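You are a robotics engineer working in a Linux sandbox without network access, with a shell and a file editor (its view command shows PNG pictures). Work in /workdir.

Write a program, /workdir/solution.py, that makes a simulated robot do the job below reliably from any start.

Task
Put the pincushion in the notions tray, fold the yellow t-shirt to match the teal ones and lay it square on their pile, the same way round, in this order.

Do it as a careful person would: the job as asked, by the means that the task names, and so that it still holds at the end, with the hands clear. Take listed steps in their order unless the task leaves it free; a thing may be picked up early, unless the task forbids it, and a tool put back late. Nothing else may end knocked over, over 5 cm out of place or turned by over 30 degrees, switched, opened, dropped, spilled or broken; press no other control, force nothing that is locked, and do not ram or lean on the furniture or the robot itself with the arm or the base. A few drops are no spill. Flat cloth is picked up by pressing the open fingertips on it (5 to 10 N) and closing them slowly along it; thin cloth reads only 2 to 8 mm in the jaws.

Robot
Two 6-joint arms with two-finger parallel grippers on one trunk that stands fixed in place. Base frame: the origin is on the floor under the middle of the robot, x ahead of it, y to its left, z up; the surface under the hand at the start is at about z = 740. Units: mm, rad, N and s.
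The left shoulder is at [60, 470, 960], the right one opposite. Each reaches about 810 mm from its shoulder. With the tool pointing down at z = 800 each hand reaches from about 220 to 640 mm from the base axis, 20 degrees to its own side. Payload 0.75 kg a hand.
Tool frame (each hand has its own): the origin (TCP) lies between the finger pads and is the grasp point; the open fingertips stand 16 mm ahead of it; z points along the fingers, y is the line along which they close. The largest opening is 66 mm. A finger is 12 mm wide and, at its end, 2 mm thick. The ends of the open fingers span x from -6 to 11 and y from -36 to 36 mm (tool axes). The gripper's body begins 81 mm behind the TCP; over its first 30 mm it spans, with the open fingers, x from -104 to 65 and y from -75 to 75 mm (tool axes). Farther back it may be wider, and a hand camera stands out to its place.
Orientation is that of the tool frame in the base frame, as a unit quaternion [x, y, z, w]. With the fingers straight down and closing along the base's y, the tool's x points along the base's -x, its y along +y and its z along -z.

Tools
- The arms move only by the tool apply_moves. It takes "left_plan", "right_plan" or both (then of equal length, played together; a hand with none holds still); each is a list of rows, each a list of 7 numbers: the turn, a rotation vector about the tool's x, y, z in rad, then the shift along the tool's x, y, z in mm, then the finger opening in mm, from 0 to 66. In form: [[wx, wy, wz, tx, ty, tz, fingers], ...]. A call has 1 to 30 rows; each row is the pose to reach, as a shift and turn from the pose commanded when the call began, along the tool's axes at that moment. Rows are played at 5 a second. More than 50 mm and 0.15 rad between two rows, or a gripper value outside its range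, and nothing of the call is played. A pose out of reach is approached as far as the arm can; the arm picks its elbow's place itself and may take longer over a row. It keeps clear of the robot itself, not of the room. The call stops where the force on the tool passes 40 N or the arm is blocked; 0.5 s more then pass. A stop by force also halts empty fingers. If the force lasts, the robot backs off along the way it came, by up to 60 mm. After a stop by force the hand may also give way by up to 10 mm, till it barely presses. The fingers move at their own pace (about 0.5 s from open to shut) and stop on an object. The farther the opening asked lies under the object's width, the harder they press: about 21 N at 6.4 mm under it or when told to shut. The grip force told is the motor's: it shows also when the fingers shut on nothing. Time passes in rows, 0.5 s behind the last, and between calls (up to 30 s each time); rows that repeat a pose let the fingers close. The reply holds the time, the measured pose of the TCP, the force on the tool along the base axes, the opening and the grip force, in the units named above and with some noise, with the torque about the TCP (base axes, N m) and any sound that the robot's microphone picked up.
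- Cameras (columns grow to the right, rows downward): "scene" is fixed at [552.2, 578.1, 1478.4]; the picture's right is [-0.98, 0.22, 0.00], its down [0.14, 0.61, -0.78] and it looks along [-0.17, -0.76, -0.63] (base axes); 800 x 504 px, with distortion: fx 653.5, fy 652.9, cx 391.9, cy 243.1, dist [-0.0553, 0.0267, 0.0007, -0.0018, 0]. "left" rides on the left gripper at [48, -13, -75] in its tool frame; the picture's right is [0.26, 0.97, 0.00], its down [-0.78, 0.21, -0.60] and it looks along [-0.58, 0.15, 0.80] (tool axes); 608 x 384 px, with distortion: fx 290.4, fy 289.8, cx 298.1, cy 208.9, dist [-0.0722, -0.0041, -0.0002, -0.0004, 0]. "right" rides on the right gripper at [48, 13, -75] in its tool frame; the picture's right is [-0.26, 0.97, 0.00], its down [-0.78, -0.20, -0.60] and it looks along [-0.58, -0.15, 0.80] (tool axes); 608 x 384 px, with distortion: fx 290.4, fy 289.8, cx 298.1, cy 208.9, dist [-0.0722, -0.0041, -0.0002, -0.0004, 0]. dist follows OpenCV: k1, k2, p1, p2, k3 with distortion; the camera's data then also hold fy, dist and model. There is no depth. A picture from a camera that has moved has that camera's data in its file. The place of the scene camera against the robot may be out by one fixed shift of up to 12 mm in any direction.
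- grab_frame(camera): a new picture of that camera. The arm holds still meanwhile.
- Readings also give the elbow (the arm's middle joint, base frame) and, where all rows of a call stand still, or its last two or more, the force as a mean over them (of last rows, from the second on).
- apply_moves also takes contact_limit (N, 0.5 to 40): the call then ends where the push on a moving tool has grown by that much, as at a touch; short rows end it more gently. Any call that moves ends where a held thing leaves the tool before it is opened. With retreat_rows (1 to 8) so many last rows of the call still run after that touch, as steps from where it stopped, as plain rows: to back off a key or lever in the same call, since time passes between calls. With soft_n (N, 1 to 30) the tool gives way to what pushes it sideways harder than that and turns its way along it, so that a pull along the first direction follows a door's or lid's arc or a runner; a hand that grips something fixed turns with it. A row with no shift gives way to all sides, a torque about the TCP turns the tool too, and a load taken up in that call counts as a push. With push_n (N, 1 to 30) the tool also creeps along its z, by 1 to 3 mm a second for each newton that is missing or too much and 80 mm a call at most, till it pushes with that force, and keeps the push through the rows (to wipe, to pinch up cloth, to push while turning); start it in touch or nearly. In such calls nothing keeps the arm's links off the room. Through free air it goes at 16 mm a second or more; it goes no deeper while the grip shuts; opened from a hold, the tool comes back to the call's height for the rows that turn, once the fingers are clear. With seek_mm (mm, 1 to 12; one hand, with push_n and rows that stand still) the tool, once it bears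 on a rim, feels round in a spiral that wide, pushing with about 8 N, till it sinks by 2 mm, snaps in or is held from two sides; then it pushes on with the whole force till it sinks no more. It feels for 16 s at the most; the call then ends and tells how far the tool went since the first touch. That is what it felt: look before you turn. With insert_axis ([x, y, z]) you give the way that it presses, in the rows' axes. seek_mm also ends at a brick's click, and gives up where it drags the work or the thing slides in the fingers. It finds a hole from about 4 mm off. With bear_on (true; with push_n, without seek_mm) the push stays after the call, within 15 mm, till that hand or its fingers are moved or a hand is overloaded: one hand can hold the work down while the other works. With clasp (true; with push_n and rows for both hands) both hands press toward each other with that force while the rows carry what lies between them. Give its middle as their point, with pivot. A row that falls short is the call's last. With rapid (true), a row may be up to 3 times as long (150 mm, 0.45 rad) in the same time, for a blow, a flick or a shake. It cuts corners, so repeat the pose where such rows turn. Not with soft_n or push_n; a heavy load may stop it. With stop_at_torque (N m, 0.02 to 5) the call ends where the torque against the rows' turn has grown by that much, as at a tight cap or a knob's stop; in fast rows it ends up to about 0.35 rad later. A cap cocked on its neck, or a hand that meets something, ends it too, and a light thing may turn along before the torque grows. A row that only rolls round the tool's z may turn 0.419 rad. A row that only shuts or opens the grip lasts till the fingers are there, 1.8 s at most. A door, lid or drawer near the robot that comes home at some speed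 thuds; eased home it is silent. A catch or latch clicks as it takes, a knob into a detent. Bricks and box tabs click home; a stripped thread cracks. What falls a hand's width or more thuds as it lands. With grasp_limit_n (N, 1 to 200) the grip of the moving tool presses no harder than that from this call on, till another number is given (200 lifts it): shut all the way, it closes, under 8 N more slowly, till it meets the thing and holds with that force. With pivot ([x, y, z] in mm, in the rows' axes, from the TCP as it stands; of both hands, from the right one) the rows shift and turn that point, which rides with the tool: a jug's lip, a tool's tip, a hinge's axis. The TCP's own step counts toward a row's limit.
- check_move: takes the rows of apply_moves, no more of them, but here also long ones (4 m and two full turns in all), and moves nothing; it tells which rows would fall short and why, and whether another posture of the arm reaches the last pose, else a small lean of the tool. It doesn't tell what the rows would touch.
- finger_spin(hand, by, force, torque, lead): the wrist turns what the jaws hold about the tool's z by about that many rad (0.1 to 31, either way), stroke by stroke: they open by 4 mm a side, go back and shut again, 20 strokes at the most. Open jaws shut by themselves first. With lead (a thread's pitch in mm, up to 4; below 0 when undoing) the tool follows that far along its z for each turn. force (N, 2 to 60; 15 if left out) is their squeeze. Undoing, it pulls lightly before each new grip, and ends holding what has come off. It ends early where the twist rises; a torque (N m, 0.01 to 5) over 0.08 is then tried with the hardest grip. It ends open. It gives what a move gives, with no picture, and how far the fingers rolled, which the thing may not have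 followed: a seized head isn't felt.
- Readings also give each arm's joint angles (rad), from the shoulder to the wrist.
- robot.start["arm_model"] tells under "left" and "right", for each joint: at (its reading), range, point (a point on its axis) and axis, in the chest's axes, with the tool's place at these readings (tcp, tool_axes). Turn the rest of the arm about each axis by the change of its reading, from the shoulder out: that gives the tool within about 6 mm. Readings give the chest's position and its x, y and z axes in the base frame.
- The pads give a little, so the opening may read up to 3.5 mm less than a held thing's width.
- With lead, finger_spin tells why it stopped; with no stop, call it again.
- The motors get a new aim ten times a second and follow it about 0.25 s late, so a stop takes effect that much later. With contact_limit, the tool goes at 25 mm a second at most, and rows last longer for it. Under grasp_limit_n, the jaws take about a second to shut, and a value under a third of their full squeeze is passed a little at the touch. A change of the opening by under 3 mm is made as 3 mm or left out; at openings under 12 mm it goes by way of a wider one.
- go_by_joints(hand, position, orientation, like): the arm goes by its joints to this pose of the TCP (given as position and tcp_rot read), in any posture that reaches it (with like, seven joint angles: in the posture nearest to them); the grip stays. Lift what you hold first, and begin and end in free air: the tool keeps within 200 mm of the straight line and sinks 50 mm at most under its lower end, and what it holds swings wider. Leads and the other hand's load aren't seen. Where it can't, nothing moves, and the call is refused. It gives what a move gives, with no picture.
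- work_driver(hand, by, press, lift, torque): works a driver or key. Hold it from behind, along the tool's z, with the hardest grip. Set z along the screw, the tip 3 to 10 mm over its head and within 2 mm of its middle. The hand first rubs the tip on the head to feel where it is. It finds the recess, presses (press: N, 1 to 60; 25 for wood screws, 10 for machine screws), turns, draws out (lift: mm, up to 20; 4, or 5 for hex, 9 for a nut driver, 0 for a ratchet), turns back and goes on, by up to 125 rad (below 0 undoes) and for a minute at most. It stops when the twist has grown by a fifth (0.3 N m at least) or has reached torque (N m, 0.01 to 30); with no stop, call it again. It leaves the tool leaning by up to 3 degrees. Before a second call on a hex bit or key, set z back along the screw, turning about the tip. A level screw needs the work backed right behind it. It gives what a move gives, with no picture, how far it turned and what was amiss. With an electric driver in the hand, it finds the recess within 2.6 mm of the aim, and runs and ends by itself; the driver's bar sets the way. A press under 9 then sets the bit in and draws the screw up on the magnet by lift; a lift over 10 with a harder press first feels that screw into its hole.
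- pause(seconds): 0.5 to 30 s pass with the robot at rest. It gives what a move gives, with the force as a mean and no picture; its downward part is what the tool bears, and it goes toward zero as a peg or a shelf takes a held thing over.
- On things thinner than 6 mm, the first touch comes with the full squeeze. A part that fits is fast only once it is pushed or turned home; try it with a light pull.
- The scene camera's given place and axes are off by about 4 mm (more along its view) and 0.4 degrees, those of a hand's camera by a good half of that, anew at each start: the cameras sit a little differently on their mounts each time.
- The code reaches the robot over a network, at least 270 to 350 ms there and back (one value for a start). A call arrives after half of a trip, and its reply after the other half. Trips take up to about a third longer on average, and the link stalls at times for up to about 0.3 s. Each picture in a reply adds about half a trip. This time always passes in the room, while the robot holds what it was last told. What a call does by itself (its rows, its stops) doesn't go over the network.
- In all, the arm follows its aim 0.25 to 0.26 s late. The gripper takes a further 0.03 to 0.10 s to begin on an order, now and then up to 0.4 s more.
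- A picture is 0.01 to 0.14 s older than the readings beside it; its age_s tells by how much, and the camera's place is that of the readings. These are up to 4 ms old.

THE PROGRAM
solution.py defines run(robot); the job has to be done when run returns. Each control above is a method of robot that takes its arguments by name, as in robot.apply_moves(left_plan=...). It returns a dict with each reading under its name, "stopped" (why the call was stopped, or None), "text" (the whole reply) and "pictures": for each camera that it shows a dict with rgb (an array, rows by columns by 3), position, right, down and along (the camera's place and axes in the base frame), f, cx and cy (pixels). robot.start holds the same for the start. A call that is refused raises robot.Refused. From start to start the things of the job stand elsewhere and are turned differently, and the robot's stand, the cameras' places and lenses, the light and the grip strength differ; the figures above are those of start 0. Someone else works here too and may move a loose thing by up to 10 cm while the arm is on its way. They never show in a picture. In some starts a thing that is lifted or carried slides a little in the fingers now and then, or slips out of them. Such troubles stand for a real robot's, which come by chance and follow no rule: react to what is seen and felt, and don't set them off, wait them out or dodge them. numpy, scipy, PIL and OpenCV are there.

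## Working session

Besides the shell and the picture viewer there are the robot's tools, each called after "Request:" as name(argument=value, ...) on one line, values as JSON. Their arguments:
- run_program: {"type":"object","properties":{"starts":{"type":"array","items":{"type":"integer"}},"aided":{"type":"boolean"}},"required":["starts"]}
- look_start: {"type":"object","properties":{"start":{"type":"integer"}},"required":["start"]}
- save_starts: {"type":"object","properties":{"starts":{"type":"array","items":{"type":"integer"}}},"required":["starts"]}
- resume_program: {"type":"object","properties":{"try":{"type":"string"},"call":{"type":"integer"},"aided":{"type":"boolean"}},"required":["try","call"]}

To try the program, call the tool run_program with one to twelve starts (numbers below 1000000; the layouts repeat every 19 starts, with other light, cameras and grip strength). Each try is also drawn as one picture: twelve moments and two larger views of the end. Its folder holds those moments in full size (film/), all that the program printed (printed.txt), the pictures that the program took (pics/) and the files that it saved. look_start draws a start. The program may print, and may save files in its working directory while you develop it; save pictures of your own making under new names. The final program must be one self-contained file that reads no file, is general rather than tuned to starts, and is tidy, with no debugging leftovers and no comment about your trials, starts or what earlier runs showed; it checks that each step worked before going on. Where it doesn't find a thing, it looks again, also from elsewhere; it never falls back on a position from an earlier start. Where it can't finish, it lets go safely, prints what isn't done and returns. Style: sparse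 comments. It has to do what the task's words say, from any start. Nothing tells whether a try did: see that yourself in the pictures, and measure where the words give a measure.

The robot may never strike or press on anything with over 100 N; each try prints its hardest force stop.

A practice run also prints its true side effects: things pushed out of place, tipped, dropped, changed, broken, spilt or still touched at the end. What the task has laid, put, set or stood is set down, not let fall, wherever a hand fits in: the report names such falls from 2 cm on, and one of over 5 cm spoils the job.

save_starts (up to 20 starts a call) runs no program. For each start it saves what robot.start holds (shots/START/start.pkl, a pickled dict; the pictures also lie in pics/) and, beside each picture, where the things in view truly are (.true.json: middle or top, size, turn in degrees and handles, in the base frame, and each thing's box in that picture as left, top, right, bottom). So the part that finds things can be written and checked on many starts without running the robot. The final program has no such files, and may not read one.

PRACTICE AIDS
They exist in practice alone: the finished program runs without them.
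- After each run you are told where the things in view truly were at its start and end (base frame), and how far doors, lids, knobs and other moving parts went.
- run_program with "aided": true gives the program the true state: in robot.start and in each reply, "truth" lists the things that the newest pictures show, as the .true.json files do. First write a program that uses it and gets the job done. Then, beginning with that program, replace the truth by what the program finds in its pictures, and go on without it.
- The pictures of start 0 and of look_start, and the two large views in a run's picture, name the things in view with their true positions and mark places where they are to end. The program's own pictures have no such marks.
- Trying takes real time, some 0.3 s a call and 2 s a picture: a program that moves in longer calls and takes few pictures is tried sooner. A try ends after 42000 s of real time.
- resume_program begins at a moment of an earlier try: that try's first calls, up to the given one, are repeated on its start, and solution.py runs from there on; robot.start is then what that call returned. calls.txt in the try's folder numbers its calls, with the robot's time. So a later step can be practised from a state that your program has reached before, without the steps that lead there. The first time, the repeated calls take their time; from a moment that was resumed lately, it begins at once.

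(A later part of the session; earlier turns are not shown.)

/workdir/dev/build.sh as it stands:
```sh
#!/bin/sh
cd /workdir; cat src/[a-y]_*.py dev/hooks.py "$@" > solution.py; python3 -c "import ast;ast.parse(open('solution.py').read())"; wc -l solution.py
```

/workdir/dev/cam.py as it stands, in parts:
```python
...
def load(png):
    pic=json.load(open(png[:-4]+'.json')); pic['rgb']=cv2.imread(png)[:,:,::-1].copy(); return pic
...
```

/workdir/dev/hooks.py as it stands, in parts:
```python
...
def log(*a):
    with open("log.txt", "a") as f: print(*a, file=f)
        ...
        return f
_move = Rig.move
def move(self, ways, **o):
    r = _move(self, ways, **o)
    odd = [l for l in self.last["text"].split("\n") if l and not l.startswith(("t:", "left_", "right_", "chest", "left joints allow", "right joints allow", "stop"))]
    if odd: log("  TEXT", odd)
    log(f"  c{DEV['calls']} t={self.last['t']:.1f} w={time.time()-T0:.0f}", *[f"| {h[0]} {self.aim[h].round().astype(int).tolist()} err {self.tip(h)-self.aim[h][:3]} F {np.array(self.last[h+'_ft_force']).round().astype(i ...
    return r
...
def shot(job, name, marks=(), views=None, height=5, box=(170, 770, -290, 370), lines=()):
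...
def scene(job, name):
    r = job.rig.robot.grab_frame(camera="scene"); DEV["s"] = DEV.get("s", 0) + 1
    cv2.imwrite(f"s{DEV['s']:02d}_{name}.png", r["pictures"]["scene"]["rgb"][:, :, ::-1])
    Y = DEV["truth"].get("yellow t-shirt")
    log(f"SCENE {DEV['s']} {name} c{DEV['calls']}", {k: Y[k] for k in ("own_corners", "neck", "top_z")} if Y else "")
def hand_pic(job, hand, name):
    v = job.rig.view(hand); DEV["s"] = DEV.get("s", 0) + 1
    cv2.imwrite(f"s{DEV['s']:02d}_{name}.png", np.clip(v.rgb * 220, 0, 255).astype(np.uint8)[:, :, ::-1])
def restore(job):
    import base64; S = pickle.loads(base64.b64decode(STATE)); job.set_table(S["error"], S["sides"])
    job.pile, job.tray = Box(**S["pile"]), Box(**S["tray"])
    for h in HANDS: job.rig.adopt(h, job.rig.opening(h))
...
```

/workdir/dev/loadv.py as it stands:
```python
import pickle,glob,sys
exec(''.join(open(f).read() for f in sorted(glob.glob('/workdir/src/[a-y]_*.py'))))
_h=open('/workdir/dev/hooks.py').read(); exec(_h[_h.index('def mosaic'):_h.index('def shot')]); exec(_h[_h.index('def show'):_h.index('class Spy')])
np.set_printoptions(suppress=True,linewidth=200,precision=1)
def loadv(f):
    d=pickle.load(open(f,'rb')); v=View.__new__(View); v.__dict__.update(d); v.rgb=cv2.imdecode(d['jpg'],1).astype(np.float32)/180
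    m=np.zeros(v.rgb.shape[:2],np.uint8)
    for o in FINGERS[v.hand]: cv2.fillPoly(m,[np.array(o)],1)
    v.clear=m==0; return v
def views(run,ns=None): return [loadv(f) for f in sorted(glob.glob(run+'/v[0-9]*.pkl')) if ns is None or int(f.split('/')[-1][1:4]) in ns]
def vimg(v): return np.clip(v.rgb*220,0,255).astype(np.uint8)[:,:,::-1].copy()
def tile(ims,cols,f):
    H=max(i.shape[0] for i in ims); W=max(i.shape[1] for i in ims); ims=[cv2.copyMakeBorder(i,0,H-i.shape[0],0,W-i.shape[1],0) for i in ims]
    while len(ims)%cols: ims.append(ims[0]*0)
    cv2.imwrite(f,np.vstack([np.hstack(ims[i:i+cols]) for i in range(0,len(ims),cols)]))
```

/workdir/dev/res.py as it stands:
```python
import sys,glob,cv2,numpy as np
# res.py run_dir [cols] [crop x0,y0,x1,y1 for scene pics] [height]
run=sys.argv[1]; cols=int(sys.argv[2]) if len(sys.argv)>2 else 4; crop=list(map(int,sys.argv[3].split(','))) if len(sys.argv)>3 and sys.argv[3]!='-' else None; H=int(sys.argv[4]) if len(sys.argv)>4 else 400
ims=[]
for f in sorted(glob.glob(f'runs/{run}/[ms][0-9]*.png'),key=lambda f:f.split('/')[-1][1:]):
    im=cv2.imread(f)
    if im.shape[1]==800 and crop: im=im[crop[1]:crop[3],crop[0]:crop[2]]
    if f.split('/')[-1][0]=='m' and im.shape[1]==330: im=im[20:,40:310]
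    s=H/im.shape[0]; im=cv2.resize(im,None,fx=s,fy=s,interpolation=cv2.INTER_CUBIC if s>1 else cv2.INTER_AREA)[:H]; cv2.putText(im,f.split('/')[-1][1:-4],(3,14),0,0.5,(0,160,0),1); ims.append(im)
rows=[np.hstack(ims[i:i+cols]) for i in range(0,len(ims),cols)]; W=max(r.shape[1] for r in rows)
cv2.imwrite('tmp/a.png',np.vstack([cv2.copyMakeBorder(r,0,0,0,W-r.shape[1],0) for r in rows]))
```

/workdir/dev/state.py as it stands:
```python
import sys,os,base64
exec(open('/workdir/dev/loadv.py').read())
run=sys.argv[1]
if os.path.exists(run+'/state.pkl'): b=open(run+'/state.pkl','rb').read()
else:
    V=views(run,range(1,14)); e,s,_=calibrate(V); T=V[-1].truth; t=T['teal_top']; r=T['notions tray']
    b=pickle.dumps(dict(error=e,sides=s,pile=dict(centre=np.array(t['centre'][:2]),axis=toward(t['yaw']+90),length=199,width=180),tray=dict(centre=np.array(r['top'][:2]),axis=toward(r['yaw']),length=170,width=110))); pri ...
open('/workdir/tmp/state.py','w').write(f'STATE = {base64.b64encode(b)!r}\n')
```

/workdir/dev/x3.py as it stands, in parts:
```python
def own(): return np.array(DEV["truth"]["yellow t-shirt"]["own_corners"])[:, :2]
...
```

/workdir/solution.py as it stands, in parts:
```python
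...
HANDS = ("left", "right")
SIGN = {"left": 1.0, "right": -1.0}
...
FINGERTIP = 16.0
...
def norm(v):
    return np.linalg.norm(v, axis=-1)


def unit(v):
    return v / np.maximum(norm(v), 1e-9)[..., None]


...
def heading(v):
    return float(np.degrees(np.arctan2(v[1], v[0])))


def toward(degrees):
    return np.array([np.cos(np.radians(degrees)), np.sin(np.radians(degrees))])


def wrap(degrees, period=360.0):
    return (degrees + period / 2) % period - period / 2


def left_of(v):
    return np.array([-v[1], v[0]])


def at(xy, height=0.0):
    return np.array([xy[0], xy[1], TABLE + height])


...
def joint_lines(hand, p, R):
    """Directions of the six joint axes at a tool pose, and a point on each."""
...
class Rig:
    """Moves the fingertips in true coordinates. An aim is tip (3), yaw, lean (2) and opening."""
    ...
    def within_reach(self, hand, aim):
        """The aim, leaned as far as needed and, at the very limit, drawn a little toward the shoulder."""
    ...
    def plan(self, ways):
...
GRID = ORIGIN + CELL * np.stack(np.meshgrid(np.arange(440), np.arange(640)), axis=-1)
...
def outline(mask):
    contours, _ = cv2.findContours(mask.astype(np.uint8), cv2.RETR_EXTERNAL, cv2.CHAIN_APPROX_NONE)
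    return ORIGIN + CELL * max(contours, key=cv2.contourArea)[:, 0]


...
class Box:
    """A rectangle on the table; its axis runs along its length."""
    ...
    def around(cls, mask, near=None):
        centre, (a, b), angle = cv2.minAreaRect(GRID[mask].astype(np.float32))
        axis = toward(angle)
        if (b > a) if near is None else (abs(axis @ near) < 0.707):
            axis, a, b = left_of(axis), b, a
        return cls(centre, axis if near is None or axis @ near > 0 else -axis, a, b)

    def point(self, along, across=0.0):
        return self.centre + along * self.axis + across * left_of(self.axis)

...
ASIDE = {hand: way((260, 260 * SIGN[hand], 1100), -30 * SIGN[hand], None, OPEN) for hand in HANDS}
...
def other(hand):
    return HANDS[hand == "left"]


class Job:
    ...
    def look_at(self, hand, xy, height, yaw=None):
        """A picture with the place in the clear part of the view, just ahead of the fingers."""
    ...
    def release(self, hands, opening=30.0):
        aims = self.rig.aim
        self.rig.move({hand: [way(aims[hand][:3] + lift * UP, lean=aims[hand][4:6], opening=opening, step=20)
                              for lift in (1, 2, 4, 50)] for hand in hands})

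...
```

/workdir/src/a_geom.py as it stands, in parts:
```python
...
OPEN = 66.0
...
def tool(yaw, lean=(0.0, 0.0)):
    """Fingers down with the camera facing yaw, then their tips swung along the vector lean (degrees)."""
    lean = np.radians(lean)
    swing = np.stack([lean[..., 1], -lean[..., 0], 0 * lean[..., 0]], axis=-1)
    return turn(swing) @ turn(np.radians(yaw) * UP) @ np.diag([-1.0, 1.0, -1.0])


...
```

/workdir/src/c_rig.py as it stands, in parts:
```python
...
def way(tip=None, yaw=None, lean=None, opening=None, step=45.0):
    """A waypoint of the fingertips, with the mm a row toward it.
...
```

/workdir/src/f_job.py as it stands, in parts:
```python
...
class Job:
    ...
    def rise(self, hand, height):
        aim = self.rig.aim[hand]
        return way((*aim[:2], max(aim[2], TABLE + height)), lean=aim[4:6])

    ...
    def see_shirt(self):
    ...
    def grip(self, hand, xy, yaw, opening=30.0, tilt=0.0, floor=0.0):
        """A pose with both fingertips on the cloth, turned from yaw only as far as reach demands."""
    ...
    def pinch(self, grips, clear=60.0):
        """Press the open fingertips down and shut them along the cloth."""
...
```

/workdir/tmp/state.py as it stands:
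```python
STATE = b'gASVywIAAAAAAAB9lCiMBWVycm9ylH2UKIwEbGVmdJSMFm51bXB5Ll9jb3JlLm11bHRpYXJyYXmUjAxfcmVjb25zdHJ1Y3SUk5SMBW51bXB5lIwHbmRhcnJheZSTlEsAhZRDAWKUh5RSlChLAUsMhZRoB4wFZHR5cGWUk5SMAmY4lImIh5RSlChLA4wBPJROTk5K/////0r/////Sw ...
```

View /workdir/tmp/a.png

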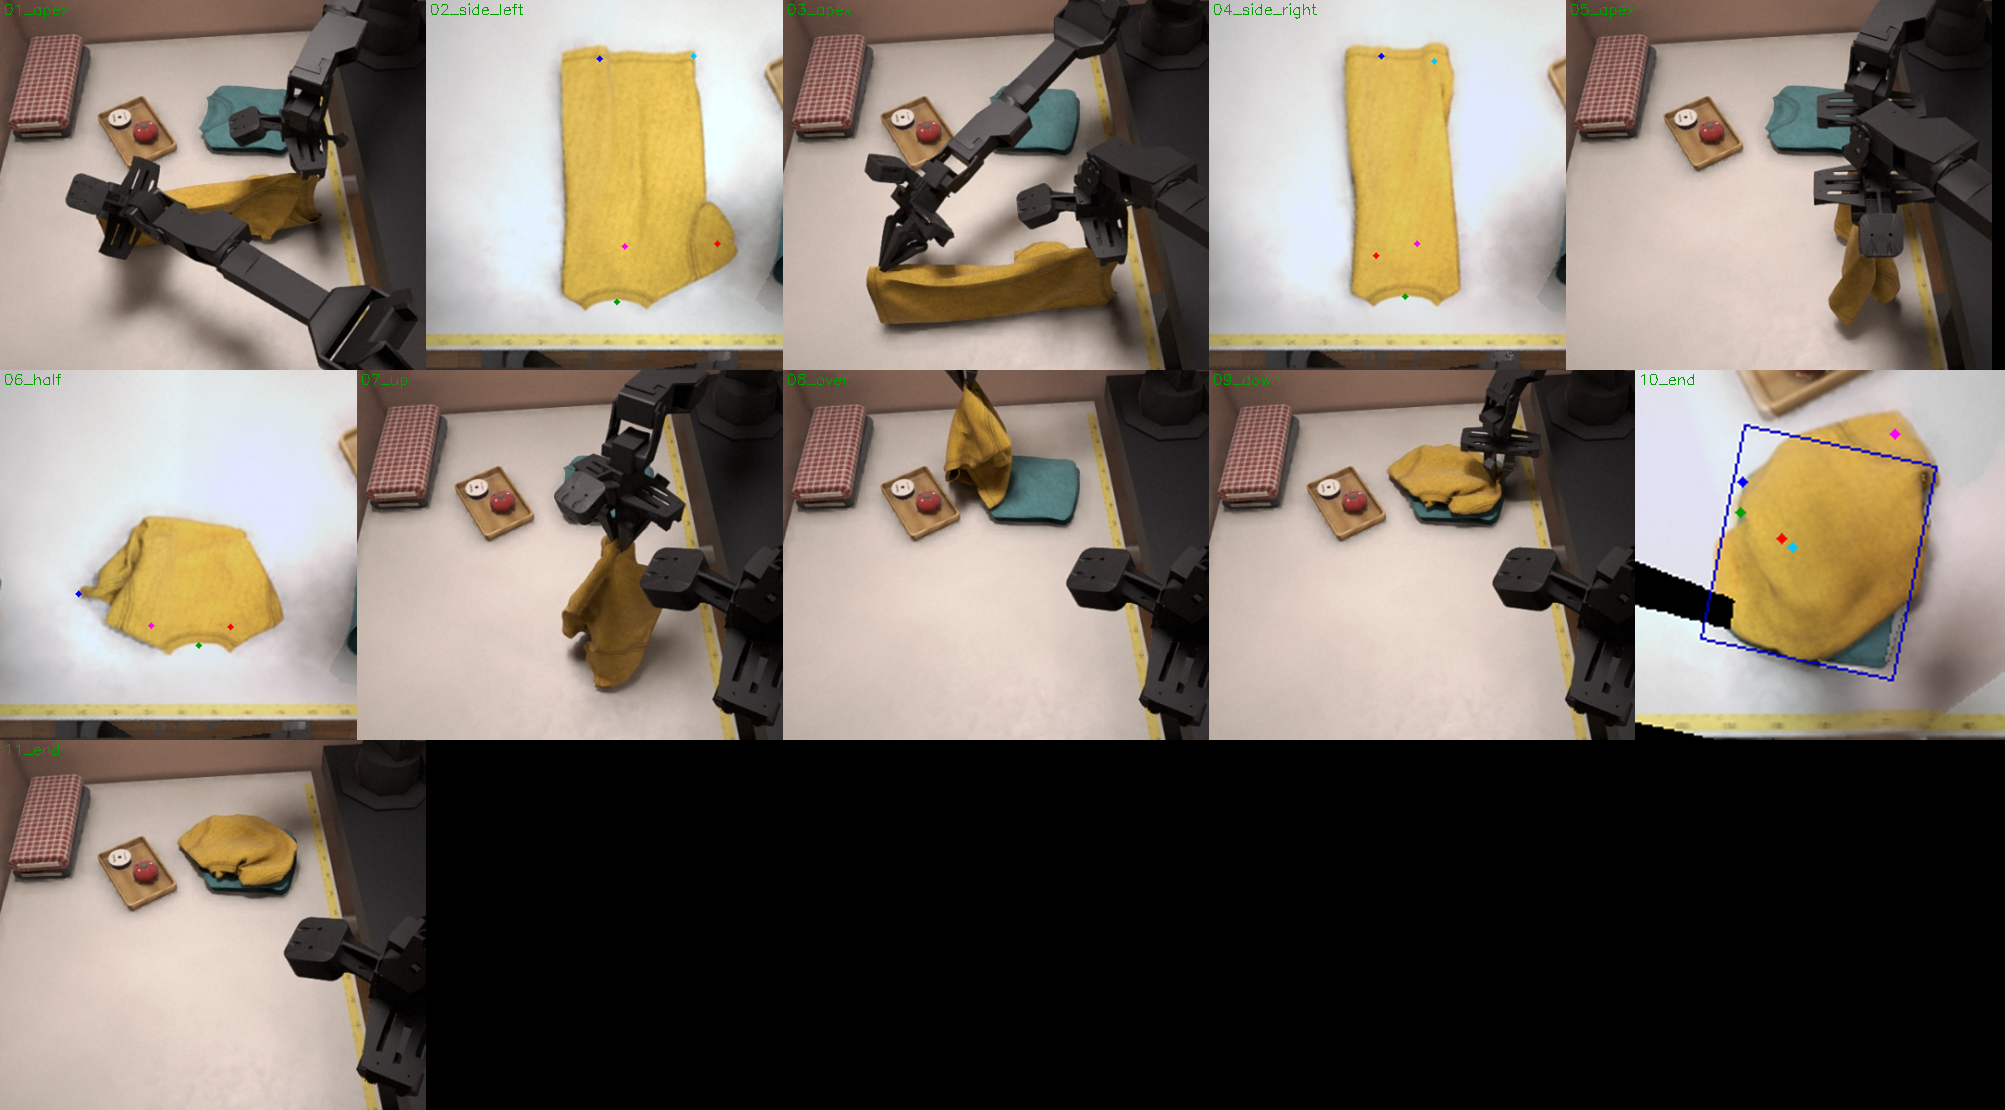

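```bash
cd /workdir; grep -n "SHOT" runs/009_start14/log.txt | cut -c1-230; cat > tmp/e.py <<'E'
def experiment(job, L):
    rig = job.rig; restore(job); job.see_shirt(); C = own(); p = (C[2] + C[3]) / 2; p[1] = 0; log(C)
    rig.move({"left": [way((400, 215, 830), -80, (0, -55), OPEN)]})
    g = job.grip("right", p, 90, 66)
    log("pinch", job.pinch({"right": g})); hand_pic(job, "left", "shut"); hand_pic(job, "right", "shut")
    rig.move({"right": [job.rise("right", 50)]}); hand_pic(job, "left", "up50"); scene(job, "up50")
    rig.move({"right": [job.rise("right", 130)]}); hand_pic(job, "left", "up130"); scene(job, "up130")
E
dev/build.sh tmp/state.py dev/x3.py tmp/e.py; sed -n '122,126p' runs/009_start14/calls.txt
```

```text
11:SHOT 2 side_left c14 v4 {'own_corners': [[640.0, 26.0, 742.0], [643.0, -115.0, 744.0], [359.0, -152.0, 741.0], [356.0, -13.0, 748.0]], 'neck': [273.0, 1.0, 742.0], 'lies_open': 0.69, 'top_z': 768.0, 'corners': [[642.0, -116.0, 
21:SHOT 4 side_right c23 v6 {'own_corners': [[643.0, 28.0, 741.0], [637.0, -52.0, 752.0], [342.0, 36.0, 746.0], [361.0, -26.0, 748.0]], 'neck': [279.0, -7.0, 742.0], 'lies_open': 0.51, 'top_z': 767.0, 'corners': [[648.0, -73.0, 74
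31:SHOT 6 half c32 v8 {'own_corners': [[390.0, 170.0, 751.0], [339.0, -61.0, 742.0], [340.0, -61.0, 748.0], [342.0, 59.0, 748.0]], 'neck': [313.0, -12.0, 742.0], 'lies_open': 0.37, 'top_z': 782.0, 'corners': [[487.0, -56.0, 762.0]
47:SHOT 10 end c46 v10 {'own_corners': [[439.0, -256.0, 786.0], [381.0, -302.0, 792.0], [387.0, -293.0, 785.0], [485.0, -395.0, 747.0]], 'neck': [411.0, -254.0, 805.0], 'lies_open': 0.31, 'top_z': 835.0, 'corners': [[524.0, -393.0
935 solution.py
122 253.8 s grab_frame
123 256.8 s apply_moves
124 259.0 s apply_moves
125 262.5 s apply_moves
126 262.9 s grab_frame
```

Request:
resume_program(try="009_start14", call=127, aided=true)

```text
start 14: the program ran to its end; ended at 291 s after 16 calls; force stops 0; side effects: new tee is still touched; picture: runs/010_start14/film.png
truly, at the start (base frame, mm): pincushion middle [427.0, 165.0, 756.0], turned -106.0 degrees; notions tray top [609.0, -320.0, 745.0], turned -62.0 degrees; yellow t-shirt middle [494.0, -9.0, 770.0], its own corners (two of the hem, then the upper outer ends) [[439.0, -27.0, 741.0], [449.0, 36.0, 741.0], [471.0, 86.0, 741.0], [539.0, -24.0, 741.0]], the middle of its top edge [479.0, 42.0, 772.0], 22% lying open; folded teal t-shirt middle [375.0, -326.0, 770.0], turned -102.0 degrees; folded teal t-shirt middle [366.0, -332.0, 750.0], turned -104.0 degrees
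truly, at the end (base frame, mm): pincushion middle [589.0, -311.0, 761.0], turned 177.0 degrees; notions tray top [609.0, -320.0, 745.0], turned -62.0 degrees; yellow t-shirt middle [400.0, -5.0, 812.0], its own corners (two of the hem, then the upper outer ends) [[561.0, 28.0, 741.0], [556.0, -54.0, 753.0], [334.0, 30.0, 884.0], [343.0, -30.0, 862.0]], the middle of its top edge [332.0, -14.0, 839.0], 35% lying open; folded teal t-shirt middle [375.0, -326.0, 770.0], turned -102.0 degrees; folded teal t-shirt middle [366.0, -332.0, 750.0], turned -104.0 degrees; notions tray middle [609.0, -320.0, 751.0], turned -62.0 degrees
wall 444 t 289.5
```

```bash
cd /workdir; cat runs/010_start14/log.txt | cut -c1-210; python3 dev/res.py 010_start14 3 200,100,560,400 400
```

```text
  c1 t=265.1 w=299 | l [329, 178, 1137, -3, -18, -11, 66] err [0.1 0.  7.5] F [-1  0 -4] op 66.0 | r [345, -142, 1150, -19, -19, 21, 66] err [-4.1 -0.4 13.6] F [-3 -3 -5] op 65.6 
[[643.  28.]
 [637. -52.]
 [342.  36.]
 [361. -26.]]
  c6 t=275.3 w=306 | l [400, 215, 830, -80, 0, -55, 66] err [-0.2 -0.2 -0.1] F [ 2 -2  2] op 66.0 
  c7 t=280.2 w=310 | r [352, 0, 762, 90, 0, 0, 66] err [-1.5 -0.4 -0.4] F [1 2 3] op 65.6 
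  c8 t=284.3 w=353 | r [349, -3, 732, 90, 0, 0, 0] err [11.2  5.4 15.6] F [-2 -7 12] op 9.2 
pinch True
  c11 t=286.9 w=397 | r [349, -3, 790, 90, 0, 0, 0] err [1.7 0.9 0.8] F [ 0 -1 -4] op 8.8 
SCENE 4 up50 c13 {'own_corners': [[614.0, 28.0, 741.0], [608.0, -52.0, 753.0], [335.0, 31.0, 804.0], [344.0, -29.0, 781.0]], 'neck': [333.0, -13.0, 758.0], 'top_z': 817.0}
  c14 t=289.5 w=430 | r [349, -3, 870, 90, 0, 0, 0] err [ 0.4 -0.1  0.6] F [ 0 -1 -4] op 8.8 
SCENE 6 up130 c16 {'own_corners': [[561.0, 28.0, 741.0], [556.0, -54.0, 753.0], [334.0, 30.0, 884.0], [343.0, -30.0, 862.0]], 'neck': [332.0, -14.0, 838.0], 'top_z': 897.0}
```

View /workdir/tmp/a.png

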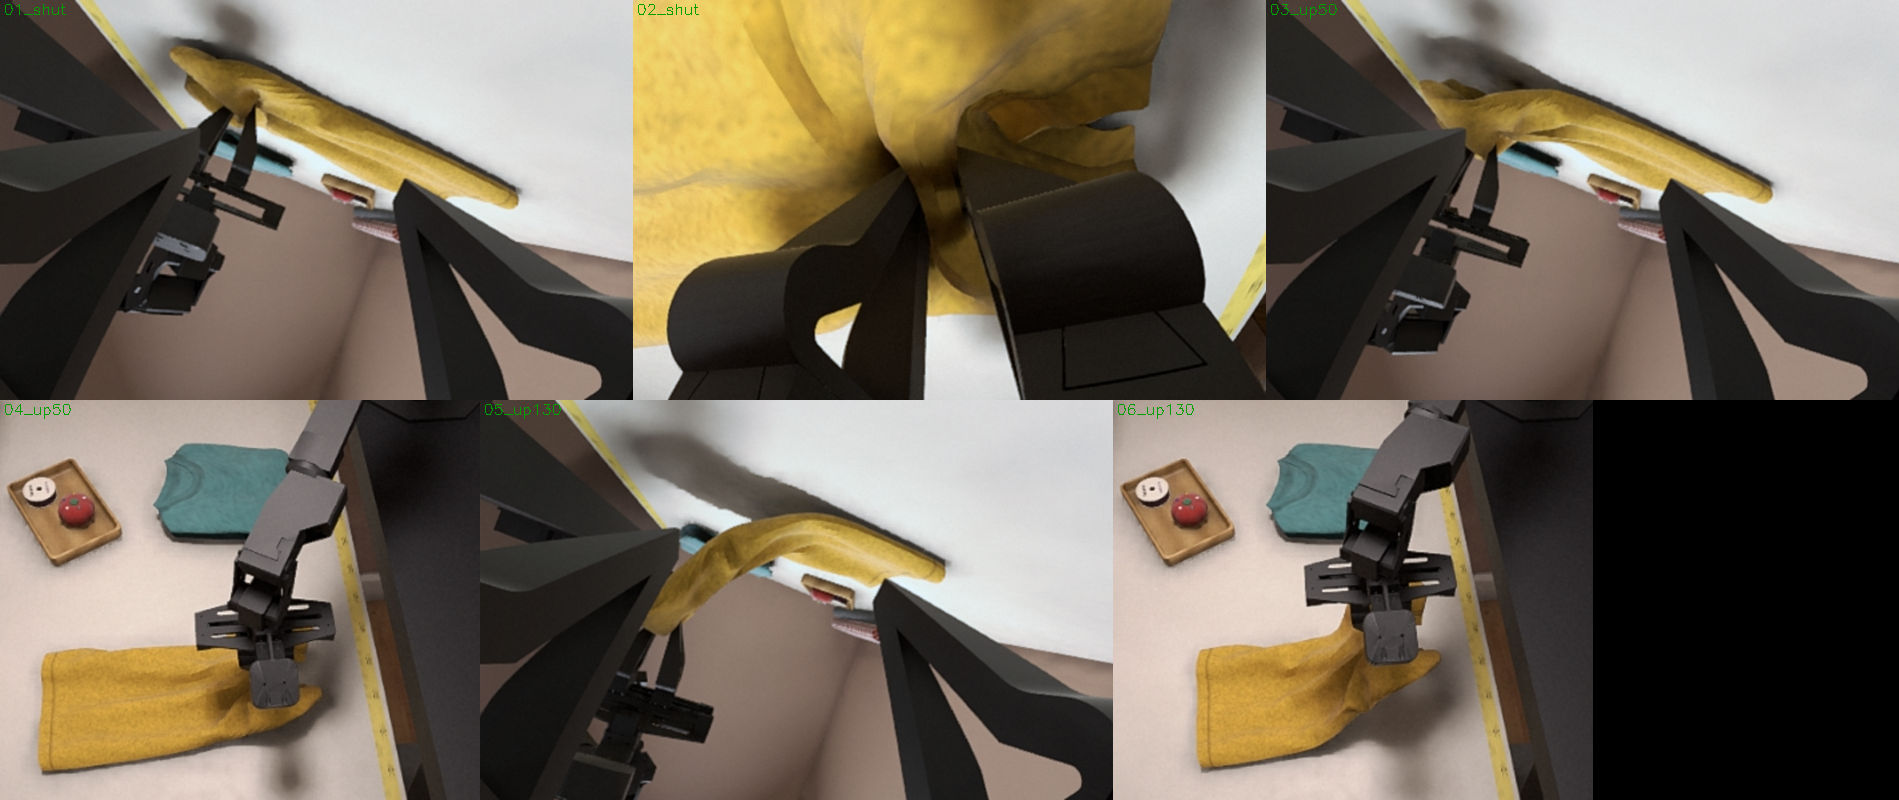

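```bash
cd /workdir; ls runs/010_start14/pics | head -20; cat > tmp/z.py <<'E'
exec(open('/workdir/dev/loadv.py').read())
import json
c=pickle.load(open('shots/14/start.pkl','rb'))['pictures']['scene']
def proj(P):
    A=np.array([c[k] for k in('right','down','along')]); K=np.array([[c['f'],0,c['cx']],[0,c['fy'],c['cy']],[0,0,1]])
    return cv2.projectPoints((np.array(P,float)-c['position'])@A.T,np.zeros(3),np.zeros(3),K,np.array(c['dist'],float))[0][:,0]
BOX=[((-104,-35,-127),(-55,35,-97)),((-30,-75,-127),(30,75,-97)),((20,-30,-127),(70,30,-85)),((-35,-35,-260),(35,35,-97)),((-125,-25,-150),(-75,25,-100))]
ims=[]
for f,tip,yaw,lean in (('010_start14/s06_up130',(349,-3,870),90,(0,0)),('009_start14/s09_down',(290,-308,798),-102,(0,0)),('008_start14/s03_down',(296,80,750),2,(1,3)),('008_start14/s06_down',(304,-88,750),2,(2,-5))):
    im=cv2.imread(f'runs/{f}.png'); im=np.clip((im/255.)**.6*255,0,255).astype(np.uint8); S=3; im=cv2.resize(im,None,fx=S,fy=S,interpolation=cv2.INTER_CUBIC); R=tool(yaw,np.array(lean,float))
    for (a,b),col in zip(BOX[1:],[(0,0,255),(0,255,0),(255,0,0),(0,255,255)]):
        V=np.array([[(a,b)[i][0],(a,b)[j][1],(a,b)[k][2]] for i in(0,1) for j in(0,1) for k in(0,1)]); P=proj(tip+V@R.T)*S
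        for i in range(8):
            for d in(1,2,4):
                if not i&d: cv2.line(im,tuple(P[i].astype(int)),tuple(P[i|d].astype(int)),col,1)
    p=(proj([tip+R@[0,0,-110]])[0]*S).astype(int); ims.append(im[max(p[1]-300,0):p[1]+260,max(p[0]-260,0):p[0]+230])
tile(ims,4,'tmp/a.png')
E
python3 tmp/z.py
```

```text
161_right.json
161_right.png
166_left.json
166_left.png
167_right.json
167_right.png
172_left.json
172_left.png
173_right.json
173_right.png
175_left.json
175_left.png
176_scene.json
176_scene.png
178_left.json
178_left.png
179_scene.json
179_scene.png
```

View /workdir/tmp/a.png

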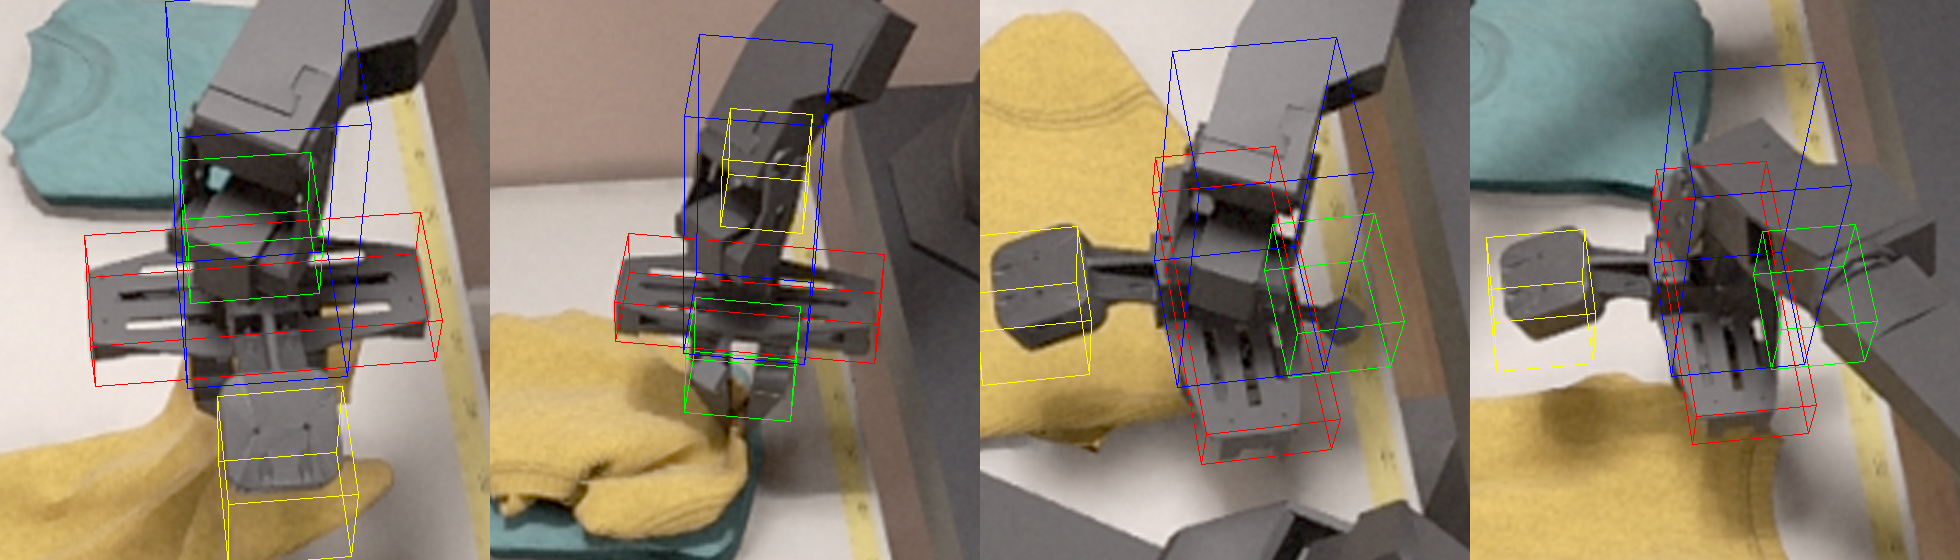

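```bash
cd /workdir; python3 - <<'E'
s=open('dev/hooks.py').read()
s=s.replace('''_move = Rig.move
def move(self, ways, **o):
''','''BALLS = np.array([(0, 48, -110, 32), (0, -48, -110, 32), (0, 0, -110, 36), (50, 0, -95, 24), (-98, 0, -140, 34), (-55, 0, -145, 22), (0, 0, -160, 40), (0, 0, -216, 48), (0, 0, -50, 25)], float)
def balls(h, a):
    R = tool(a[3], a[4:6]); _, pts = joint_lines(h, a[:3] - FINGERTIP * R[:, 2], R)
    return np.vstack([a[:3] + BALLS[:, :3] @ R.T, np.linspace(pts[3], pts[2], 6)]), np.r_[BALLS[:, 3], [48] * 6]
def hand_gap(aims):
    (p, r), (q, s) = (balls(h, aims[h]) for h in HANDS); return (norm(p[:, None] - q) - r[:, None] - s).min()
_move = Rig.move
def move(self, ways, **o):
    rows = self.plan(ways); g = min(hand_gap({**self.aim, **row}) for row in rows)
    if g < 25: log("  GAP", round(g))
''')
open('dev/hooks.py','w').write(s)
E
cat > dev/x4.py <<'E'
def own(): return np.array(DEV["truth"]["yellow t-shirt"]["own_corners"])[:, :2]
class Frame:
    def __init__(s, o, u): s.o, s.u = o, u; s.v = left_of(u) * np.sign(left_of(u)[1])
    def __call__(s, a, b): return s.o + a * s.u + b * s.v
    def loc(s, P): return (P - s.o) @ np.array([s.u, s.v]).T
def frame(job):
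    C = own(); hem = (C[0] + C[1]) / 2; u = left_of(unit(C[0] - C[1])); W = Frame(hem, u * np.sign(u @ (GRID[job.shirt].mean(axis=0) - hem))); o = W.loc(outline(job.shirt))
    band = o[(o[:, 0] > 80) & (o[:, 0] < 180)]; mid = (np.median(band[band[:, 1] > 0, 1]) + np.median(band[band[:, 1] < 0, 1])) / 2
    return Frame(W(np.median(o[(abs(o[:, 1]) < 70) & (o[:, 0] < 80), 0]), mid), W.u)
def half(job):
    rig = job.rig; W = frame(job); o = W.loc(outline(job.shirt))
    M = o[:, 0].max() - 200; band = o[abs(o[:, 0] - M) < 15, 1]; V = {"left": band.max() - 14, "right": band.min() + 14}; log("half", M, V)
    log("pinch", job.pinch({k: job.grip(k, W(M, V[k]), heading(SIGN[k] * W.v), 32) for k in HANDS}))
    P = lambda k, du, z, step=30: way(at(W(M + du, V[k] + 3 * SIGN[k]), z), step=step)
    rig.move({k: [job.rise(k, 12), P(k, 50, 120), P(k, 150, 195)] for k in HANDS}); scene(job, "apex")
    rig.move({k: [P(k, 150, 160), P(k, 30, 36), P(k, -15, 14)] for k in HANDS})
    job.release(HANDS); job.see_shirt(); shot(job, "half")
    return refit(job, Frame(W(M, 0), W.u))
def refit(job, W):
    o = W.loc(outline(job.shirt)); e = o[(abs(o[:, 1]) < 70) & (o[:, 0] < 70)]; k = np.polyfit(e[:, 1], e[:, 0], 1); log("refit", k)
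    return Frame(W(k[1], 0), unit(W.u - k[0] * W.v))
def sides(job, W, F=76):
    rig = job.rig; yaw0 = heading(-left_of(W.v))
    for h in HANDS:
        sg = SIGN[h]; o = W.loc(outline(job.shirt)); line = o[abs(o[:, 1] - sg * F) < 4]
        ends = [line[:, 0].min() + 10, line[:, 0].max() - 14]
        far = int(W.u[0] > 0); U = {h: ends[far], other(h): ends[1 - far]}; log("side", U)
        g = {k: job.grip(k, W(U[k], sg * F), yaw0, 34) for k in HANDS}; g[other(h)][4:6] = 22 * toward(yaw0)
        log("pinch", job.pinch(g))
        T = {k: U[k] + 2 * np.sign(U[k] - 100) for k in HANDS}
        P = lambda k, dv, z: way(at(W(T[k], sg * (F - dv)), z), lean=(22 + z / 10) * toward(yaw0) * (k != h), step=30)
        rig.move({k: [job.rise(k, 12), P(k, 40, 90), P(k, 120, 185), P(k, 135, 150)] for k in HANDS}); scene(job, "apex")
        rig.move({k: [P(k, 80, 52), P(k, 45, 28), P(k, 0, 16)] for k in HANDS})
        job.release(HANDS, 34); job.see_shirt(); shot(job, "side_" + h)
def end_shot(job):
    job.views = [job.look_at("right", job.pile.centre, 300, yaw) for yaw in (0, 50)]; c = job.pile.centre
    shot(job, "end", height=50, box=(c[0] - 170, c[0] + 170, c[1] - 170, c[1] + 170), lines=[[job.pile.point(a * 99.5, b * 90) for a, b in ((1, 1), (1, -1), (-1, -1), (-1, 1))]])
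    scene(job, "end")
def transfer(job, u, back=85):
    rig = job.rig; B = Box.around(job.shirt, near=u); log("packet", vars(B)); rig.move({"left": [ASIDE["left"]]})
    a = B.length / 2 - back; grip = B.point(a); yaw = heading(B.axis) % 180 - 90; yaw += 180 * (yaw < 0)
    log("pinch", job.pinch({"right": job.grip("right", grip, yaw, 66)}))
    d = job.pile.axis; end = job.pile.point(a); yaw1 = wrap(rig.aim["right"][3] + heading(d) - heading(B.axis)); log("yaw", yaw, yaw1)
    rig.move({"right": [job.rise("right", 15), way(at(grip, 150), step=25)]}); scene(job, "up")
    rig.move({"right": [way(at(end - 70 * d, 150), yaw1, step=30)]}); scene(job, "over")
    rig.move({"right": [way(at(end - 65 * d, 118), step=20), way(at(end + 8 * d, 70), step=15), way(at(end, 55), step=8)]}); scene(job, "down")
    rig.move({"right": [way(at(end, 42), step=5)] + [way(at(end, 42 + .3 * k), opening=o) for k, o in enumerate((14, 26, 38, 52, 66, 66))] + [way(at(end, 110), step=15)]})
    end_shot(job)
E
cat > tmp/e.py <<'E'
def experiment(job, L):
    restore(job); job.see_shirt(); W = half(job); sides(job, W); transfer(job, W.u)
E
dev/build.sh tmp/state.py dev/x4.py tmp/e.py
cat > tmp/z.py <<'E'
g={}; exec(open('/workdir/solution.py').read(),g); globals().update(g)
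r=Rig.__new__(Rig); r.shelf=np.array([490,360.])
for dv,z in ((0,0),(40,90),(120,185),(135,150),(80,52)):
    A={'left':r.within_reach('left',way(at((468,76-dv),z),0,None,0)[:7]),'right':r.within_reach('right',way(at((300,76-dv),z),0,(22+z/10,0),0)[:7])}; print(A,hand_gap(A))
E
python3 tmp/z.py
```

```text
945 solution.py
{'left': array([468.,  76., 740.,   0.,   0.,   0.,   0.]), 'right': array([300.,  76., 740.,   0.,  22.,   0.,   0.])} 38.520878571981356
{'left': array([468. ,  36. , 830. ,   0. ,   2.7,  -2.9,   0. ]), 'right': array([300.,  36., 830.,   0.,  31.,   0.,   0.])} 46.82733354599932
{'left': array([468. , -44. , 925. ,   0. ,  15.5, -19.6,   0. ]), 'right': array([300. , -44. , 925. ,   0. ,  40.5,   0. ,   0. ])} 66.51988237570123
{'left': array([468. , -59. , 890. ,   0. ,  15.9, -20.6,   0. ]), 'right': array([300., -59., 890.,   0.,  37.,   0.,   0.])} 58.186456211711686
{'left': array([468. ,  -4. , 792. ,   0. ,   6.5,  -7.6,   0. ]), 'right': array([300. ,  -4. , 792. ,   0. ,  27.2,   0. ,   0. ])} 39.758297760916975
```

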